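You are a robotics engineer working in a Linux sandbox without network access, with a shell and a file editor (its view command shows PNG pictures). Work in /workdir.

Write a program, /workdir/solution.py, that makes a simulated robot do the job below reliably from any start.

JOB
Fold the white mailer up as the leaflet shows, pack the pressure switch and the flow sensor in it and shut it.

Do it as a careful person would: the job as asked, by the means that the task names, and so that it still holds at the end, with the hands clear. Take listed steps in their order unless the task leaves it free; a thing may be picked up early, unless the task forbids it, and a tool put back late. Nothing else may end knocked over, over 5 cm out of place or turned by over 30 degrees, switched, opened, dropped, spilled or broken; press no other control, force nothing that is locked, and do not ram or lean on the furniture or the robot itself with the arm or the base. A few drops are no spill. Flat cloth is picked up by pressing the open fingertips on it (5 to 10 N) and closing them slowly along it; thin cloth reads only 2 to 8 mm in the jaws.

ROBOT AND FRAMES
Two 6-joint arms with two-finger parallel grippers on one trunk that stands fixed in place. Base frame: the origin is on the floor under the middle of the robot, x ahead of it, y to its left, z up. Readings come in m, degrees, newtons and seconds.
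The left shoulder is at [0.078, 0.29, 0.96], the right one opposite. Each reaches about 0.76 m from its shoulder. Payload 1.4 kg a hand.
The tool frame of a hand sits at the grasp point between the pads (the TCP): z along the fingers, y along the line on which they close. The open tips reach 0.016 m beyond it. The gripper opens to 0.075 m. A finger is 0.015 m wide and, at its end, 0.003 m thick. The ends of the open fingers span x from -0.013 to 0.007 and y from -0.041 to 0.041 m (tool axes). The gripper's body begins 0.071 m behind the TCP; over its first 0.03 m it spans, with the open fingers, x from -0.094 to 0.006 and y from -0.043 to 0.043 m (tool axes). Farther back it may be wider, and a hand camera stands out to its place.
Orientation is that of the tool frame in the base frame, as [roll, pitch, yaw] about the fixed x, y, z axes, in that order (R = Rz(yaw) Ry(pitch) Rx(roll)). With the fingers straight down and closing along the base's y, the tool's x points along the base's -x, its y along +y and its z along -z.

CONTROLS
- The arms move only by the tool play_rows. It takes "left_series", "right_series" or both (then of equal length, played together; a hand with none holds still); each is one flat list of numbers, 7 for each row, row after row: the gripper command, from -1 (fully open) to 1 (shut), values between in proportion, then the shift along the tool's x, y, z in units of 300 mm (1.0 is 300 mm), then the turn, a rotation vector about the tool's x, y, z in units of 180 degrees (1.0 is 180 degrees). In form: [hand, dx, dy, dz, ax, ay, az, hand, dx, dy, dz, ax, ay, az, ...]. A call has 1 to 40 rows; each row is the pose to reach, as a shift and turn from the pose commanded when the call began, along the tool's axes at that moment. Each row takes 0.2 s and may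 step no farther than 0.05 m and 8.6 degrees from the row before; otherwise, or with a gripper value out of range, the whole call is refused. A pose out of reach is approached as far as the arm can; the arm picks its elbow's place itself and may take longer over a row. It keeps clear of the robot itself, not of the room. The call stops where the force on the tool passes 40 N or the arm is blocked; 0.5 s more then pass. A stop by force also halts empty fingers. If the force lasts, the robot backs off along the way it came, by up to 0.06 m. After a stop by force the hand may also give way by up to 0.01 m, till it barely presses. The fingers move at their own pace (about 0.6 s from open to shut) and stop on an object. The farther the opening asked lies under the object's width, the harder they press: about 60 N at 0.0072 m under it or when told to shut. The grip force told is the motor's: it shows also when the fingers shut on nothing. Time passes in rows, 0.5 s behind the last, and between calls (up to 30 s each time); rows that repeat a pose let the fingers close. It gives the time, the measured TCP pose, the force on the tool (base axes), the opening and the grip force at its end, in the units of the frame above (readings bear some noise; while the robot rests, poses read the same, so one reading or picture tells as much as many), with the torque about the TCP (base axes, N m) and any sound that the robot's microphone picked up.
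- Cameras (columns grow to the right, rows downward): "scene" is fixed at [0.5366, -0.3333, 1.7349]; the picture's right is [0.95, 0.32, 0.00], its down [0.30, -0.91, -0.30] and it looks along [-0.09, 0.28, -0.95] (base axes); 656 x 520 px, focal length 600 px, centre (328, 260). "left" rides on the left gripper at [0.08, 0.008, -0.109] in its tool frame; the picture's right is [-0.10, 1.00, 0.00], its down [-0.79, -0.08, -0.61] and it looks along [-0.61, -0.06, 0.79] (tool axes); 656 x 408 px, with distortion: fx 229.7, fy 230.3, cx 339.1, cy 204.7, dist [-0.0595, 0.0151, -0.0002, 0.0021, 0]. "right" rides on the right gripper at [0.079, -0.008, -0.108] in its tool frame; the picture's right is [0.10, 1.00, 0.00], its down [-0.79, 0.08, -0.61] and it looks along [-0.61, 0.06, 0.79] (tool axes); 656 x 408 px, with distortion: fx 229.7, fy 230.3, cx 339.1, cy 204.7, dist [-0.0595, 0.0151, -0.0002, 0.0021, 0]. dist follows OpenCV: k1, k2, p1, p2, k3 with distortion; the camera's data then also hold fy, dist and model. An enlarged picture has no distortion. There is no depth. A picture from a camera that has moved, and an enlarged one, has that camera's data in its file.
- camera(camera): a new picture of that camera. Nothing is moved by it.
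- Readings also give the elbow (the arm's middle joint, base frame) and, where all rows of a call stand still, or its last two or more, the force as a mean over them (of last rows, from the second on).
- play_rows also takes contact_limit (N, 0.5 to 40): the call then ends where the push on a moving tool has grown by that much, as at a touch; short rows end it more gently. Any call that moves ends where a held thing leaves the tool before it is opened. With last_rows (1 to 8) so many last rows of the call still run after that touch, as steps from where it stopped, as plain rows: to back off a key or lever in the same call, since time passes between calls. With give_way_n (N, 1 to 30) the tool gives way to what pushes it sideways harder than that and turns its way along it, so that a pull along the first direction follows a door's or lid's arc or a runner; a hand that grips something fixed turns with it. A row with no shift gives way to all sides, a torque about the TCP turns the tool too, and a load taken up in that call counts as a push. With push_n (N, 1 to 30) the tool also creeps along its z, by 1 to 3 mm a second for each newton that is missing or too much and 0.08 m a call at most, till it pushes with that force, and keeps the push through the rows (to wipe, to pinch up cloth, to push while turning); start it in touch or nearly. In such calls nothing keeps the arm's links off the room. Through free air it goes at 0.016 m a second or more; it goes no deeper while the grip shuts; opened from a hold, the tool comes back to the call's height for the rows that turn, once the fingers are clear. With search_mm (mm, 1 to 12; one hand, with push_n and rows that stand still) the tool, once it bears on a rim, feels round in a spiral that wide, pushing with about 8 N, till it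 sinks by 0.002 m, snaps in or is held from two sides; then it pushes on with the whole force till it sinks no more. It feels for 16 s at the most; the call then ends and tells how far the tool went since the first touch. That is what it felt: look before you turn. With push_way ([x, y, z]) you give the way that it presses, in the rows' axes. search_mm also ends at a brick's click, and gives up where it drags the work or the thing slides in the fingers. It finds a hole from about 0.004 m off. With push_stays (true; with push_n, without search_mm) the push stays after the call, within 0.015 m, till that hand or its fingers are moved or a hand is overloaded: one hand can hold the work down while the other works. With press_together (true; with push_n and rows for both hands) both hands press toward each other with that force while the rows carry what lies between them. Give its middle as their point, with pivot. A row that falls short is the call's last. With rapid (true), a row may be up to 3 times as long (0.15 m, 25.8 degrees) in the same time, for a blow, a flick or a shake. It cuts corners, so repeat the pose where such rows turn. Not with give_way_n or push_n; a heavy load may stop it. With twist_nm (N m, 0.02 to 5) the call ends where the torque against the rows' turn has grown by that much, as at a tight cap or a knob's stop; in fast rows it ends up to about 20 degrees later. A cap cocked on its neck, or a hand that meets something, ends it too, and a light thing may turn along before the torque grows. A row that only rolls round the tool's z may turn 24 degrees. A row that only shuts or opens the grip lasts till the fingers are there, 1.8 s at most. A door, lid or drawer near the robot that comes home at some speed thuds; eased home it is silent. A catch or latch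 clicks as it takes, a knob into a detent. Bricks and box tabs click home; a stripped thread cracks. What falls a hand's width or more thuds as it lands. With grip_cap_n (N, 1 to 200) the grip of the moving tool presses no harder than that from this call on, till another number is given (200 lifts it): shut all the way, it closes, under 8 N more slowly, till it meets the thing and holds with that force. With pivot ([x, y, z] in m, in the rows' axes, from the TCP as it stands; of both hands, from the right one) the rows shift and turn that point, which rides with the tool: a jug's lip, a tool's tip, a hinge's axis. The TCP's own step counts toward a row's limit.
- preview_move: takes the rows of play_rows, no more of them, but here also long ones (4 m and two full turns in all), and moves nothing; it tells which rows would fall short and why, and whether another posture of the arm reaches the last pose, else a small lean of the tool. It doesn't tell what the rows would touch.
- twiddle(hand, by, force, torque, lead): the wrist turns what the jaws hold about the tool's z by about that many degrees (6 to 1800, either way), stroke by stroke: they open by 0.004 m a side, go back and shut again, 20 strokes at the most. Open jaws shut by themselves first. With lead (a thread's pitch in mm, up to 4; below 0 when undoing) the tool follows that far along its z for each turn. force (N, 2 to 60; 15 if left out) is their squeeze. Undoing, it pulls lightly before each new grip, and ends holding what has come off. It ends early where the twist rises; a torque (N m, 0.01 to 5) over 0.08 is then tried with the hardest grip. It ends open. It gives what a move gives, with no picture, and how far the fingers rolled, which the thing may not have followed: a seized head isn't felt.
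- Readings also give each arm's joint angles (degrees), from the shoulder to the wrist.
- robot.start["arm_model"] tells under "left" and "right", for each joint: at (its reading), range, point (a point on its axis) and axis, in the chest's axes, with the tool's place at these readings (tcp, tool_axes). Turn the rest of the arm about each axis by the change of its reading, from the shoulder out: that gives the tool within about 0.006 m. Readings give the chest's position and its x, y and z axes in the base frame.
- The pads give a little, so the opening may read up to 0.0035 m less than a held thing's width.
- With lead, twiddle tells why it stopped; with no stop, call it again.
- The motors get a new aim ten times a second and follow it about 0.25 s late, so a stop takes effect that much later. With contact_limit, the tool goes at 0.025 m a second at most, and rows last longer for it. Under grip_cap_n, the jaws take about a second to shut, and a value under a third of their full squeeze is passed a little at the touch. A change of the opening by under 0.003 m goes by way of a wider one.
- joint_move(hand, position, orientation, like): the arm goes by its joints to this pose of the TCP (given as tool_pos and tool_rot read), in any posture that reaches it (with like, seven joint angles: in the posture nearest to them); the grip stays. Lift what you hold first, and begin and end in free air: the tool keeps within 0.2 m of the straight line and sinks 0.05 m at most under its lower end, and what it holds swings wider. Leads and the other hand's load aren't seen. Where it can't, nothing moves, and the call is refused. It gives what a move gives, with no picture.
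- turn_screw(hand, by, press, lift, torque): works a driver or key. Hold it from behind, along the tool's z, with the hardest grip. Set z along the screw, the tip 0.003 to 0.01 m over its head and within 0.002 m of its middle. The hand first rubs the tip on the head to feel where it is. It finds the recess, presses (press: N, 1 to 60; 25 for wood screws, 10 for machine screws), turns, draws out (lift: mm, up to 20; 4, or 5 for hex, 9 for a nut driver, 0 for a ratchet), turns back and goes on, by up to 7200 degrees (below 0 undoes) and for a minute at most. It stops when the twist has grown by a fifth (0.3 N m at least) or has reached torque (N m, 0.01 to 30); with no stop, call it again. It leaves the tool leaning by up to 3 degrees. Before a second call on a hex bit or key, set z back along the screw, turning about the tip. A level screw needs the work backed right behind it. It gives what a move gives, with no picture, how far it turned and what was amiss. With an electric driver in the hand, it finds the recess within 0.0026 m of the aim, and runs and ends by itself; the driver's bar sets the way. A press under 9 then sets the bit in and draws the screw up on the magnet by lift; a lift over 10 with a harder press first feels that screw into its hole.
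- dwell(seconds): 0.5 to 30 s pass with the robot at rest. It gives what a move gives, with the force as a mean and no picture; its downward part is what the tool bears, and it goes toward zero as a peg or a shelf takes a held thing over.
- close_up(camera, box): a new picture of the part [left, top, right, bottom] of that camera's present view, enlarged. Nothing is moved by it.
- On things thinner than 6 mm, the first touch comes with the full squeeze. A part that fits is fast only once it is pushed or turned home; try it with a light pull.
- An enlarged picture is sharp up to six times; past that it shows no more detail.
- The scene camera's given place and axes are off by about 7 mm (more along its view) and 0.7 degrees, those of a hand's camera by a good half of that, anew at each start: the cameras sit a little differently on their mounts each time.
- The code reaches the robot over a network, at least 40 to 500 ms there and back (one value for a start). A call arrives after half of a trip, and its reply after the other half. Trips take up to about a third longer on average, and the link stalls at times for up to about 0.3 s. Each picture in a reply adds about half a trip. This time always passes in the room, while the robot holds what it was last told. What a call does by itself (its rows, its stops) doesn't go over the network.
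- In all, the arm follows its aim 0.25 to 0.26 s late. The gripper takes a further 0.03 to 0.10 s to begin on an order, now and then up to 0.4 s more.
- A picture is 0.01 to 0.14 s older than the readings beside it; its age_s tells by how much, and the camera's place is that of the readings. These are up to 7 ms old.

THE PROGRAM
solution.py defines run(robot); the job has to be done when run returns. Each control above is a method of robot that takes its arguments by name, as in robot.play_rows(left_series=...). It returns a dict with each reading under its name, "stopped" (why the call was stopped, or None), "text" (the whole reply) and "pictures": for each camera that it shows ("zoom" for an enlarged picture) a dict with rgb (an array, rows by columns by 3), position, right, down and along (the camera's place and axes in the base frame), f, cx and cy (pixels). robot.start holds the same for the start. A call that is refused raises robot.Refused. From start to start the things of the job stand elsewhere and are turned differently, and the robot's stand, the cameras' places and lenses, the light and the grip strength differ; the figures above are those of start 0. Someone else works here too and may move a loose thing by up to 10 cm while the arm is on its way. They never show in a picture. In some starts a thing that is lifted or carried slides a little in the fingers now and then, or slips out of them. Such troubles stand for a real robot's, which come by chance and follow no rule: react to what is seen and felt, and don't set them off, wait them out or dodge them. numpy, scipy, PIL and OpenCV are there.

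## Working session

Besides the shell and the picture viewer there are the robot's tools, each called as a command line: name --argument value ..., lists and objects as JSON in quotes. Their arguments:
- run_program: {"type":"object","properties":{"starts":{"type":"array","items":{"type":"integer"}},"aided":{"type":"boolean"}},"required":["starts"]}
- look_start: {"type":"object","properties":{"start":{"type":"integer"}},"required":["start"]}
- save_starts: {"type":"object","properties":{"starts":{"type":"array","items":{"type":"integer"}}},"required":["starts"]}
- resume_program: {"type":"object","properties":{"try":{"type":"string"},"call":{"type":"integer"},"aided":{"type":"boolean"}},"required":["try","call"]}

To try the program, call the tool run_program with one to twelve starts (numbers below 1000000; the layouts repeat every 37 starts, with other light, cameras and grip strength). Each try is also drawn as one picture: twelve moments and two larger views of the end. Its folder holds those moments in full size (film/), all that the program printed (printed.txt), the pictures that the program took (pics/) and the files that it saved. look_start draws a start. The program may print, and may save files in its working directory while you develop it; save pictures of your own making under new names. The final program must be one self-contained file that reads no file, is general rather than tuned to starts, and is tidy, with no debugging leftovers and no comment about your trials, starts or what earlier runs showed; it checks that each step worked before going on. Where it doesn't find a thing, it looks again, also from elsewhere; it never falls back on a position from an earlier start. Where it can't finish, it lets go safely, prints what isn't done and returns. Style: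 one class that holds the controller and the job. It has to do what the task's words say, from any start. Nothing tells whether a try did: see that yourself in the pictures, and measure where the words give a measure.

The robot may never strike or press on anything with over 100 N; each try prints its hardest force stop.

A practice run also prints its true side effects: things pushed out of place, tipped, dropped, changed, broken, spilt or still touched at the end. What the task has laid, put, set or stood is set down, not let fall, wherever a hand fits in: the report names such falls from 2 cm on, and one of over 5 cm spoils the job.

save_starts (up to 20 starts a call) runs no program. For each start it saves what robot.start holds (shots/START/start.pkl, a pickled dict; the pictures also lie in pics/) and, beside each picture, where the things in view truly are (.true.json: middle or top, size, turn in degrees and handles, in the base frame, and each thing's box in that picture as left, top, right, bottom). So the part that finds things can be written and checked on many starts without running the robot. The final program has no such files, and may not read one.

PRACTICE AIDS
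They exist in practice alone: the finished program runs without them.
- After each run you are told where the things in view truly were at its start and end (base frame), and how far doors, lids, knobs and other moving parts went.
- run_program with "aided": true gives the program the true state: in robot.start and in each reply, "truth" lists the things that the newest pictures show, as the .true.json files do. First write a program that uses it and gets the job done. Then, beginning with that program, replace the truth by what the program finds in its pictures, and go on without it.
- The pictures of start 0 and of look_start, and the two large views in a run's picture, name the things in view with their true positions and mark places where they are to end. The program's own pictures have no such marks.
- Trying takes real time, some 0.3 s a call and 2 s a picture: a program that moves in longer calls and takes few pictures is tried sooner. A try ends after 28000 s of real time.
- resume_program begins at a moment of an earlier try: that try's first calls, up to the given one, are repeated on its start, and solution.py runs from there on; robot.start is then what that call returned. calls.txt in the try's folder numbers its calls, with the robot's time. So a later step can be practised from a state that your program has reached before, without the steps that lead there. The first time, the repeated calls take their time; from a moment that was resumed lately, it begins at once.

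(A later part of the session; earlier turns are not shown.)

```bash
cd /workdir; cp -r src /tmp/src136; cp solution.py /tmp/solution136.py; cat src/g_job.py
```

```text
    # ------------------------------------------------------------ getting the mailer in hand and in place

    def approach(self, act, **doubts):
        """Travels to an act's first move and looks from there, till the mailer is found where it was thought to be."""
        for _ in range(3):
            self.travel(placed(self.frame, act[0]))
            if self.look(act[0].side, **doubts) < 14:
                return
            require(self.fits_here(act) > -0.4, "the mailer has been moved")
        raise Snag("the mailer does not stay in its place")

    def make_ready(self, plan, then=list, **doubts):
        """Brings the held mailer to where there is room for a planned act and for what comes then, and approaches it."""
        for _ in range(3):
            self.bring(plan() + then())
            self.approach(plan(), **doubts)
            if self.fits_here(plan() + then()) > 0.2:
                return

    def slide(self, goal):
        """Slides the flat blank by one stroke toward a goal."""
        detours = self.place + self.chance.random((400, 1)) * (goal - self.place) + self.chance.normal(size=(400, 3)) * (45, 45, 15)
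        corners, _ = route(self.place, goal, lambda places: self.mailer_room(frames_at(places), self.shape), 25, np.array([6, 6, 2]), detours)
        way = next((corner for corner in corners[1:] if norm((corner - self.place) * (1, 1, 3)) > 20), goal) - self.place
        way /= max(1, abs(way[2]) / 55, norm(way[:2]) / 220)
        spots = [spot for spot in SPOTS if spot[1] < 50 or self.shape.get("back", 0) < 12]
        spots.sort(key=lambda spot: -self.frame[1, :2] @ spot)
        pairs = [pair for pair in itertools.combinations(spots, 2) if 150 < norm(pair[0] - pair[1]) < 265]
        for end, enough in zip(self.place + np.outer((1, 0.5, 0.25), way), (1.2, 0.7, 0.3)):
            acts = [sliding(self.place, end, pair) for pair in pairs]
            least, cramp = np.hstack([self.leeway(act, end[None])[1:] for act in acts])
            if least.max() > enough:
                act = acts[np.argmin(np.where(least > enough, cramp, np.inf))]
                break
        else:
            raise Snag("there is no room to slide the blank")
        self.gather(act[1])
        if self.look(*HANDS) < 14:
            self.perform(act, end, feel=True)
            self.look(*HANDS, doubt=14)

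    def slide_for(self, act):
        """Slides the flat blank till there is room for an act."""
        for attempt in range(9):
            goal, leeway = self.station(act)
            if self.fits_here(act) > min(leeway - 0.15, 1) - 0.1 * attempt or norm((goal - self.place) * (1, 1, 3)) < 12:
                return
            self.slide(goal)
        raise Snag("the blank could not be slid to where there is room")

    def take(self, side, hold):
        """Pinches the card, and then lets the other hand go."""
        if not self.holders:
            self.park(-side)
        self.approach(taking(hold(side, self.shape)))
        self.holders.add(side)
        self.perform(taking(hold(side, self.shape)))
        require(0.8 < self.opening(side) < 11, "the jaws missed the card")
        self.leave(-side)

    def leave(self, side):
        if side in self.holders:
            self.holders.remove(side)
            self.perform(leaving(self.hold(side)))

    def take_any(self):
        leeways = {(side, hold): self.fits_here(taking(hold(side, self.shape))) for side, hold in self.holds()}
        require(max(leeways.values(), default=-1) > -0.6, "the mailer lies where no hand can take it")
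        self.take(*max(leeways, key=leeways.get))

    def carry_for(self, act, choices=(STATIONS,), **terms):
        """The holding hand takes the mailer to where there is most room for an act, among the first choice of places that will do."""
        (side,) = self.holders
        hold = self.hold(side)
        for places in choices:
            goal, leeway = self.station(carrying(hold) + taking(hold) + act, places, **terms)
            if leeway > 0.3:
                break
        require(leeway > -1.2, "there is no room to work")
        self.park(-side)
        self.perform(carrying(hold), goal)
        require(self.opening(side) > 0.8, "the mailer has slipped out of the jaws")

    def bring(self, act):
        if self.fits_here([{}, self.hold(*self.holders)] + act) < 1.2:
            self.carry_for(act)

    def get_hold(self, side, hold):
        """Gets the mailer into a hand; if it is out of that hand's reach, the other one brings it."""
        def act(side, hold):
            return taking(hold(side, self.shape))

        if side in self.holders and apart(self.hold(side).hand, hold(side, self.shape).hand)[0] < 25:
            return
        if not self.holders and self.fits_here(act(side, hold)) < 0.3:
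            self.take_any()
        if -side in self.holders:
            self.bring(act(side, hold) + leaving(self.hold(-side)))
        elif self.fits_here(act(side, hold)) < 0.3:
            self.bring(act(side, hold))
        self.leave(side)
        self.take(side, hold)

    def holds(self):
        """The holds that the mailer offers as it is."""
        def offered(side):
            return {lid_hold: self.angle("back") > 30 and self.angle(("wing", side)) < 20,
                    tuck_hold: self.angle("tuck") > 35 and self.angle(("wing", side)) >= 20,
                    front_hold: self.angle("front") > 55 and self.angle("lid") < 15,
                    wall_hold: self.is_locked(side) and self.angle("lid") < 15}

        return [(side, hold) for side in HANDS for hold, there in offered(side).items() if there]

    # ------------------------------------------------------------ the job

    def get_under_front(self):
        """Pries the front wall off the bench and gets a finger of the right hand under it."""
        self.slide_for(FIRST_FOLDS)
        self.gather((PRY_DOWN[0], UNDER_FRONT[0]))
        self.approach(FIRST_FOLDS[1:])
        self.travel(placed(self.frame, UNDER_FRONT[0]))
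        self.perform(PRY_DOWN + UNDER_FRONT[:2], feel=True)
        self.perform(PRY_UP, grip=14)
        lifted = self.opening(LEFT) > 52 or self.angle("front") > 7
        if lifted:
            self.perform(UNDER_FRONT[2:], grip=14)
        self.perform(PRY_OFF)
        require(lifted, "the finger slipped off the front wall's edge")

    def fold_front(self):
        """On the way, the back wall gets its first crease: it is pinned down while the floor is raised."""
        if self.angle("front") > 62 and self.angle("back") > 22:
            return
        self.get_under_front()
        if self.angle("back") > 22:
            self.begin(PIN_FLOOR, feel=True)
        else:
            self.begin(PIN_BACK + RAISE_FLOOR, feel=True)
            self.perform(PIN_BACK[-3:0:-1] + LAY_FLOOR, feel=True)
        self.look(RIGHT, unsure=["back"])
        require(self.angle("back") > 22, "the back wall did not come up")
        self.perform(RAISE_FRONT + OFF_FRONT + PIN_FLOOR[-3::-1])
        self.look(*HANDS, unsure=["front"])
        require(self.angle("front") > 58, "the front wall does not stand")

    def fold_back(self):
        self.get_hold(LEFT, ear_hold)
        self.park(RIGHT)
        act = raising_back(self.shape["back"])
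        self.perform(act, self.station(act + leaving(act[-2]) + taking(lid_hold(LEFT, act[-1])))[0])
        self.leave(LEFT)
        self.look(LEFT, doubt=12, unsure=["back"])
        require(self.shape["back"] > 55, "the back wall does not stand")

    def steady(self, side, act, back):
        """Holds the mailer by its lid where there is room for the other hand's act."""
        self.get_hold(side, lid_hold)
        self.bring(standing_back(side, back) + act)
        self.perform(standing_back(side, back))
        self.approach(act)

    def fold_ears(self, side):
        back_ear, front_ear = ("back ear", side), ("front ear", side)
        for _ in range(3):
            self.steady(-side, folding_back_ear(side, {"back": 80}) + folding_front_ear(side, self.shape), 80)
            if self.angle(back_ear) < 60:
                self.perform(folding_back_ear(side, self.shape))
                self.look(side, doubt=8, unsure=[back_ear])
            self.perform([steadying(-side, self.shape["back"] + self.shape["lid"] / 2)] + folding_front_ear(side, self.shape))
            self.look(side, unsure=[back_ear, front_ear])
            if self.angle(back_ear) > 50 and self.angle(front_ear) > 70:
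                return
        raise Snag("an ear does not stay in")

    def crease_side(self, side):
        self.steady(-side, creasing_side(side, steadying(-side, 80)), 80)
        self.perform(creasing_side(side, self.hold(-side)))
        self.look(side, unsure=[("outer", side)])
        require(self.shape["outer", side] > 30, "the side wall did not come up")

    def square_up(self, side):
        """Gets both ears of a side into that hand's jaws, with the front and back walls upright."""
        def turning():
            return taking(slant_front_hold(-side, self.shape)) + squaring_front(-side, self.shape["front"])

        self.steady(-side, gathering_ears(side) + pinching_ears(side, self.pinch_at) + [backed(steadying(-side, 87), 75, 32)] + turning(), 84)
        self.perform(gathering_ears(side))
        self.look(side)
        self.perform(pinching_ears(side, self.pinch_at))
        self.check_pinch(1.55 < self.opening(side) < 5, 3, "the jaws missed the ears")
        self.holders.add(side)
        self.perform([self.hold(side)] * 2, grip=4)
        self.leave(-side)
        self.approach(turning(), unsure=["front"])
        self.perform(turning())
        self.perform(easing_walls(self.hold(side)), grip=5)
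        self.perform([self.hold(side)] * 3)
        self.perform(leaving(slant_front_hold(-side, self.shape)))
        self.look(-side, unsure=["front", "back"])
        self.check_pinch(self.angle("back") > 82, 3, "the back wall does not stay upright")
        self.check_pinch(self.angle("front") > 82, -3, "the front wall does not stay upright")

    def check_pinch(self, condition, remedy, trouble):
        """If an ear is not held, the next pinch is shifted toward it."""
        if not condition:
            self.pinch_at = np.clip(self.pinch_at + remedy, 0, 12)
            raise Snag(trouble)

    def lock_side(self, side):
        self.bring(rolling(side, self.shape) + clamping(side))
        self.perform([led(self.hold(-side), press=8)])
        self.approach(rolling(side, self.shape))
        clicks = self.clicks
        try:
            self.perform(rolling(side, self.shape))
            require(self.held_up(side) < 14, "the inner wall does not go down")
            for press, grip in itertools.product((21, 25, 28), (200, 12, 7.5, 4)):
                if self.clicks == clicks:
                    self.perform(clamping(side) * (grip == 200) + locking(side, press), grip=grip)
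            self.perform(locking(side, 0), grip=12)
            self.perform(off_side(side))
        finally:
            angles = (90, 80, 100) if self.clicks > clicks else (45, 48, 50)
            self.shape.update(zip(itertools.product(("outer", "top", "inner"), [side]), angles))
        require(self.is_locked(side), "the tab did not click home")

    def is_locked(self, side):
        return min(self.angle(("outer", side)), self.angle(("inner", side))) > 80

    def first_side(self):
        if not self.is_locked(RIGHT):
            self.square_up(LEFT)
            self.lock_side(RIGHT)

    def second_side(self):
        if not self.is_locked(LEFT):
            self.get_hold(RIGHT, wall_hold)
            self.lock_side(LEFT)

    def on_tray(self, point):
        tray = self.things[TRAY]
        return (2 * np.abs(carry(inv(tray.frame), point)) < tray.size)[:2].all()

    def in_mailer(self, item):
        return (np.abs(carry(inv(self.frame), self.things[item].frame[:3, 3])[:2]) < (80, 52)).all()

    def spot(self, item, camera, reach):
        """Seeks an item with a camera, within reach of where it was last seen; notes where it is and tells whether it was found."""
        guesses = [self.things.get(item, self.things[TRAY]).frame[:3, 3] * (1, 1, 0)]
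        roughly = find_block(self.shot(camera).view, item, guesses[0], reach)
        if roughly:
            guesses = [roughly.frame[:3, 3] * (1, 1, 0)] + guesses * int(norm((roughly.frame[:3, 3] - guesses[0])[:2]) > 20)
        blocks = [find_block(self.shot(camera, guess + CORNERS * (75, 75, 25)).view, item, guess, 70, 4.0 * self.on_tray(guess)) for guess in guesses]
        if any(blocks):
            self.things[item] = min(filter(None, blocks), key=lambda block: block.misfit)
        return any(blocks)

    def seek(self, item):
        """Finds an item with the scene camera or else, from a few places, with the hands' cameras."""
        if self.spot(item, SCENE, 500):
            return
        for side in HANDS:
            self.leave(side)
        self.park_both()
        if self.spot(item, SCENE, 500):
            return
        last = self.things.get(item, self.things[TRAY]).frame[:3, 3]
        for side, target in itertools.product((RIGHT, LEFT), (last, (last + self.frame[:3, 3]) / 2, self.frame[:3, 3])):
            with contextlib.suppress(Snag):
                self.travel(self.vantage(side, target))
            found = self.spot(item, side, 500) or self.spot(item, SCENE, 500)
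            self.park(side)
            if found:
                return
        raise Snag(f"the {item} was not found")

    def fetcher(self, item):
        """The hand that is to fetch an item."""
        point = self.things[item].frame[:3, 3]
        return LEFT if point[1] > 50 and reach_to(RIGHT, point) > 590 else RIGHT

    def best_grasp(self, item, mind_mailer=True):
        """The handiest grasp of an item where it lies, or None."""
        leeway = self.hand_leeway(self.fetcher(item), self.things[item].frame @ GRASPS.hand, item, mind_mailer)
        best = np.argmin(GRASPS.awkward + 30 * np.maximum(0.7 - leeway, 0) ** 2 + 99 * (leeway < 0))
        return Grasp(*(column[best] for column in GRASPS)) if leeway[best] >= 0 else None

    def grasp_for(self, item):
        grasp = self.best_grasp(item)
        require(grasp, f"the {item} cannot be grasped where it lies")
        return grasp

    def way_nearer(self, item):
        """The moves that draw an item toward the shoulder, on the tray past its middle; if it can, the finger reaches over the far edge."""
        side, block, tray = self.fetcher(item), self.things[item], self.things[TRAY]
        top = carry(block.frame, block.size[2] * Z)
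        inward = leaning(outward(side, top), -90)
        way = (tray.frame[:3, 3] - top) * (1, 1, 0) + 32 * inward if self.on_tray(top) else 50 * inward
        edge = -way / np.max(2 * np.abs(way @ block.frame[:3, :3]) / block.size)
        acts = [drawing(side, top + share * (edge - 12 * inward), way) for share in np.linspace(1, 0, 9)]
        return next((act for act in acts if joint_room(true_joints(side, act[2].hand, self.faults[side])).min() > 3), acts[-1])

    def is_far(self, item):
        """Whether an item is awkward to grasp for lying far off, and has a free way to come nearer."""
        grasp, moves, start = self.best_grasp(item, False), self.way_nearer(item), self.things[item].frame[:2, 3]
        goal = start + (moves[-1].hand - moves[0].hand)[:2, 3]
        free = all(norm(block.frame[:2, 3] - goal) > 60 for name, block in self.things.items() if name in ITEMS and name != item)
        now, then = (reach_to(moves[0].side, point) for point in (start, goal))
        return now > max(600, then + 20) and not self.in_mailer(item) and (not grasp or (grasp.awkward > 3.2 and free))

    def clear_way(self, items):
        """Puts the mailer where it can be packed, out of the way of the hand that fetches the items and with its front toward them."""
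        def fetching(item):
            grasp = self.best_grasp(item, False)
            return picking(self.fetcher(item), self.things[item].frame @ grasp.hand, JAWS)[:3] if grasp else self.way_nearer(item)

        balls = np.array([hull(move.side, solve(move.side, move.hand), JAWS) for item in items for move in fetching(item)])
        arm, radii = cKDTree(balls.reshape(-1, 3)), np.r_[np.tile(np.maximum(BALL_RADII, 25), len(balls)), 0]

        def room(places):
            distance, nearest = arm.query(carry(frames_at(places), outline_points(self.shape, 45)), distance_upper_bound=110)
            return (distance - radii[nearest]).min(1)

        def averted(places):
            u, v, _ = carry(inv(frames_at(places)), self.things[items[0]].frame[:3, 3]).T
            return np.maximum(atan(v, np.abs(u)), 0) / 60

        here, act = self.place[None], [{}] + [beat for u in BAYS for beat in stowing(self.fetcher(items[0]), u)]
        grasp = self.best_grasp(items[0])
        will_do = self.fits_here(act[1:]) > 0.6 and (room(here)[0] > 20 or (grasp and grasp.awkward < 3))
        if not will_do or (self.holders and (room(here)[0] < 45 or averted(here)[0] > 0.4)):
            if not self.holders:
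                self.take_any()
            rooms = room(STATIONS[::3])
            self.carry_for(act, [STATIONS[::3][rooms > wanted] for wanted in (55, 35, 15, -25)], together=False, drawback=averted)
        for side in HANDS:
            self.leave(side)
        self.park(-self.fetcher(items[0]))

    def pick(self, item):
        """Makes sure from close by that an item is still in its place, and lifts it."""
        side = self.fetcher(item)
        if self.is_far(item):
            self.travel(self.way_nearer(item)[0])
            self.go(self.way_nearer(item))
            self.park(side)
            self.seek(item)
        side, block = self.fetcher(item), self.things[item]
        self.travel(picking(side, block.frame @ self.grasp_for(item).hand, JAWS)[0])
        require(self.spot(item, side, 130), f"the {item} is gone from its place")
        along, across, _ = carry(inv(block.frame), self.things[item].frame[:3, 3])
        require(np.hypot(along, across) < 22, f"the {item} has been moved")
        self.things[item] = block._replace(frame=block.frame @ pose((0.2 * along, 0.8 * across, 0)))
        grasp = self.grasp_for(item)
        self.last_pick = picking(side, self.things[item].frame @ grasp.hand, grasp.opening)
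        self.travel(self.last_pick[0])
        self.go(self.last_pick[:3])
        self.go(self.last_pick[3:-1])
        if self.opening(side) > block.size[1] + 2.5:
            self.go(self.last_pick[2:3] * 3 + self.last_pick[1::-1])
            raise Snag(f"the {item} sat askew in the jaws")
        self.lifted.add(item)
        self.go(self.last_pick[-1:])
        require(self.laden(side), f"the jaws missed the {item}")
        del self.things[item]
        return side, grasp

    def note_if_packed(self, item):
        """An item that was just seen counts as packed if it lies in the mailer, clear of the lid's flaps and of the other bay."""
        block = self.things[item]
        u, v, _ = carry(inv(self.frame) @ block.frame, CORNERS * block.size).T
        if np.abs(u).max() < 60 and -44 < v.min() and v.max() < 54 and (self.packed or min(u.max(), -u.min()) < 8):
            self.packed[item] = u.mean()
            del self.things[item]

    def pack_next(self):
        """Packs the nearer of the items that are not packed yet. One that has fallen into the mailer is taken up and set down anew."""
        count, items = len(self.packed), [item for item in ITEMS if item not in self.packed]
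        for side in set(HANDS) - self.holders:
            self.park(side)
        for item in items:
            self.seek(item)
            if item not in self.lifted or not self.best_grasp(item):
                self.note_if_packed(item)
        if len(self.packed) > count or not items:
            return
        items.sort(key=lambda item: (not self.in_mailer(item), reach_to(RIGHT, self.things[item].frame[:3, 3])))
        if not self.in_mailer(items[0]):
            self.clear_way([item for item in items if self.fetcher(item) == self.fetcher(items[0])])
        self.stow(items[0], *self.pick(items[0]))

    def stow(self, item, side, grasp):
        bay = next((np.clip(u - 54 * np.sign(u), -36, 36) for u in self.packed.values()), BAYS[0])
        act, slipped = stowing(side, bay, grasp, self.opening(side)), f"the {item} has slipped out of the jaws"
        self.approach(act)
        require(self.laden(side), slipped)
        self.perform(act[:2])
        self.perform(act[2:3], grip=7)
        require(self.laden(side), slipped)
        self.perform(act[3:], grip=7)
        self.lifted.remove(item)
        self.things[item] = Block(self.frame @ lying(bay, 0, 90), BLOCKS[item], 0)
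        if self.spot(item, side, 100):
            self.note_if_packed(item)
        if item not in self.packed:
            self.park(side)
            self.seek(item)
            self.note_if_packed(item)
        require(item in self.packed, f"the {item} does not lie well in the mailer")

    def fold_tuck(self):
        self.get_hold(LEFT, shallow_lid_hold)
        self.make_ready(lambda: swinging_tuck(self.shape))
        self.perform(swinging_tuck(self.shape))
        self.look(RIGHT, unsure=["tuck"])
        require(self.angle("tuck") > 35, "the tuck did not fold over")

    def fold_wing(self, side, then):
        """Folds a wing flat on the lid and keeps hold of both."""
        def act():
            swing = swinging_wing(side, self.shape, self.hold(-side)) if self.angle(("wing", side)) < 38 else []
            return swing + flattening_wing(side, self.shape, self.hold(-side))

        self.make_ready(act, then)
        self.perform(act())
        self.holders.add(side)
        require(3.5 < self.opening(side) < 10, "the wing did not fold over")

    def fold_wings(self):
        """Ends with the lid half down, its right wing inside the box and its left wing in the left hand."""
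        if min(self.angle(("wing", side)) for side in HANDS) > 75:
            self.gather(flattening_wings(self.shape)[0])
            require(self.look(*HANDS) < 14, "the mailer has been moved")
            self.perform(flattening_wings(self.shape))
            self.holders.update(HANDS)
            require(all(3.5 < self.opening(side) < 10 for side in HANDS), "the jaws missed the wings")
        else:
            self.get_hold(LEFT, shallow_lid_hold if self.angle(("wing", LEFT)) < 20 else tuck_hold)
            self.fold_wing(RIGHT, lambda: [backed(self.hold(LEFT), 75, 32)])
            self.leave(LEFT)
            self.fold_wing(LEFT, lambda: tilting_lid(self.shape) + off_wing(RIGHT, {**self.shape, **tilting_lid(self.shape)[-2]}))
        self.perform(tilting_lid(self.shape))
        self.holders.remove(RIGHT)
        self.perform(off_wing(RIGHT, self.shape))

    def shut_lid(self):
        def acts():
            hold, lowered = self.hold(LEFT), {**self.shape, "lid": 68}
            return folding_tuck(hold, self.shape), lowering_lid(hold, self.shape), shutting(led(hold, refold("lid", self.shape, lid=68)), lowered)

        self.fold_wings()
        self.make_ready(lambda: sum(acts(), []), unsure=["tuck"])
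        for act in acts():
            self.perform(act)
            require(self.held_up(RIGHT) < 7, "the fingers have caught on the lid")
        self.holders.remove(LEFT)
        self.inspect(["lid"])
        require(self.angle("lid") > 85, "the lid does not stay shut")

    def steps(self):
        """Each step's words, its method, and the creases that may stand anyhow if it is broken off."""
        walls = ["front", "back"]
        steps = [("find the mailer", self.survey, None),
                 ("make room", lambda: self.slide_for(FIRST_FOLDS), []),
                 ("fold the front wall up", self.fold_front, walls),
                 ("fold the back wall up", self.fold_back, walls)]
        for side in (RIGHT, LEFT):
            ears = [("front ear", side), ("back ear", side)]
            steps += [(f"fold the {HANDS[side]} ears in", partial(self.fold_ears, side), walls + ears),
                      (f"raise the {HANDS[side]} wall", partial(self.crease_side, side), walls + ears + [("outer", side)])]
        return steps + [("roll and lock the right wall", self.first_side, walls + [("inner", RIGHT)]),
                        ("roll and lock the left wall", self.second_side, [("inner", LEFT)]),
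                        ("pack the first item", self.pack_next, []),
                        ("pack the second item", self.pack_next, []),
                        ("fold the tuck over", self.fold_tuck, ["tuck"]),
                        ("fold the wings in and shut the lid", self.shut_lid, ["lid", "tuck", ("wing", LEFT), ("wing", RIGHT)])]

    def let_go(self):
        """Puts a held item back where it was taken, and draws both hands out of the mailer."""
        if self.last_pick and self.laden(side := self.last_pick[0].side):
            self.go([Move(side, pose(max(0, 90 - self.hand(side)[2, 3]) * Z) @ self.hand(side))])
            self.travel(self.last_pick[-1])
            self.go(self.last_pick[-1:1:-2] + self.last_pick[2:3] * 2 + self.last_pick[1::-1])
        card = cKDTree(card_points(self.shape))
        for side in sorted(HANDS, key=self.holders.__contains__):
            if card.query(self.hand(side)[:3, 3])[0] < 45:
                move = Move(side, self.hand(side), min(self.opening(side) + 18, JAWS) * (self.opening(side) > 0.8))
                for away in (backed(move, 100, move.opening), backed(move, 70, move.opening), led(move, pose(60 * Z))):
                    with contextlib.suppress(Snag):
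                        self.go([move, move, away])
                        break
        self.holders.clear()

    def inspect(self, unsure):
        """Looks at the mailer afresh with all three cameras, the hands well clear of it."""
        self.park_both()
        views = []
        for side in HANDS:
            with contextlib.suppress(Snag):
                self.travel(self.vantage(side, carry(self.frame, (0, 20, 40))))
                views.append(self.shot(side).view)
            self.park(side)
        self.make_out(views + [self.shot(SCENE, card_points(self.shape)).view], 20, unsure)

    def do_job(self):
        steps = self.steps()
        for number, (words, step, creases) in enumerate(steps):
            for attempt in range(7):
                try:
                    if attempt and creases is not None:
                        self.let_go()
                        self.inspect(creases)
                    step()
                    break
                except (Snag, self.robot.Refused, ValueError, LookupError) as snag:
                    print(f"Trying to {words}: {snag}.")
            else:
                with contextlib.suppress(Snag):
                    self.let_go()
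                    self.park_both()
                print("Not done: " + "; ".join(step[0] for step in steps[number:]) + ".")
                return
        print("The mailer is folded, packed and shut.")


def run(robot):
    MailerPacker(robot).do_job()
```

```bash
cd /workdir; ls runs | grep ^136; cat runs/136_start138/printed.txt; echo ----; cat runs/136_start131/printed.txt; ls runs/136_start131 runs/136_start131/film; ls runs/136_start131/pics | tail -40
```

```text
136_start116
136_start118
136_start120
136_start127
136_start130
136_start131
136_start132
136_start135
136_start136
136_start138
136_start144
136_start147
Trying to fold the front wall up: stopped in row 5 (left hand): the force on the tool passed its limit at 40 N (the readings are from after the stop); the commanded pose is now the measured one.
Trying to fold the wings in and shut the lid: a place is out of reach.
Trying to fold the wings in and shut the lid: a place is out of reach.
Trying to fold the wings in and shut the lid: a place is out of reach.
Trying to fold the wings in and shut the lid: a place is out of reach.
Trying to fold the wings in and shut the lid: a place is out of reach.
Trying to fold the wings in and shut the lid: a place is out of reach.
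Trying to fold the wings in and shut the lid: a place is out of reach.
Not done: fold the wings in and shut the lid.
----
Trying to find the mailer: the right camera did not make the blank out.
Trying to find the mailer: the right camera did not make the blank out.
Trying to fold the wings in and shut the lid: the lid does not stay shut.
Trying to fold the wings in and shut the lid: the mailer has been moved.
Trying to fold the wings in and shut the lid: the mailer has been moved.
Trying to fold the wings in and shut the lid: the mailer has been moved.
Trying to fold the wings in and shut the lid: the mailer has been moved.
Trying to fold the wings in and shut the lid: the mailer has been moved.
The mailer is folded, packed and shut.
runs/136_start131:
calls.txt
film
film.png
pics
printed.txt
solution.py

runs/136_start131/film:
00_0s.png
01_44s.png
02_99s.png
03_191s.png
04_277s.png
05_408s.png
06_629s.png
07_716s.png
08_771s.png
09_1002s.png
10_1243s.png
11_1484s.png
561_right.json
561_right.png
563_zoom.json
563_zoom.png
566_left.json
566_left.png
567_right.json
567_right.png
568_zoom.json
568_zoom.png
575_right.json
575_right.png
576_zoom.json
576_zoom.png
581_left.json
581_left.png
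585_right.json
585_right.png
587_zoom.json
587_zoom.png
590_left.json
590_left.png
591_right.json
591_right.png
592_zoom.json
592_zoom.png
599_right.json
599_right.png
600_zoom.json
600_zoom.png
604_right.json
604_right.png
605_zoom.json
605_zoom.png
614_left.json
614_left.png
617_right.json
617_right.png
619_zoom.json
619_zoom.png
```

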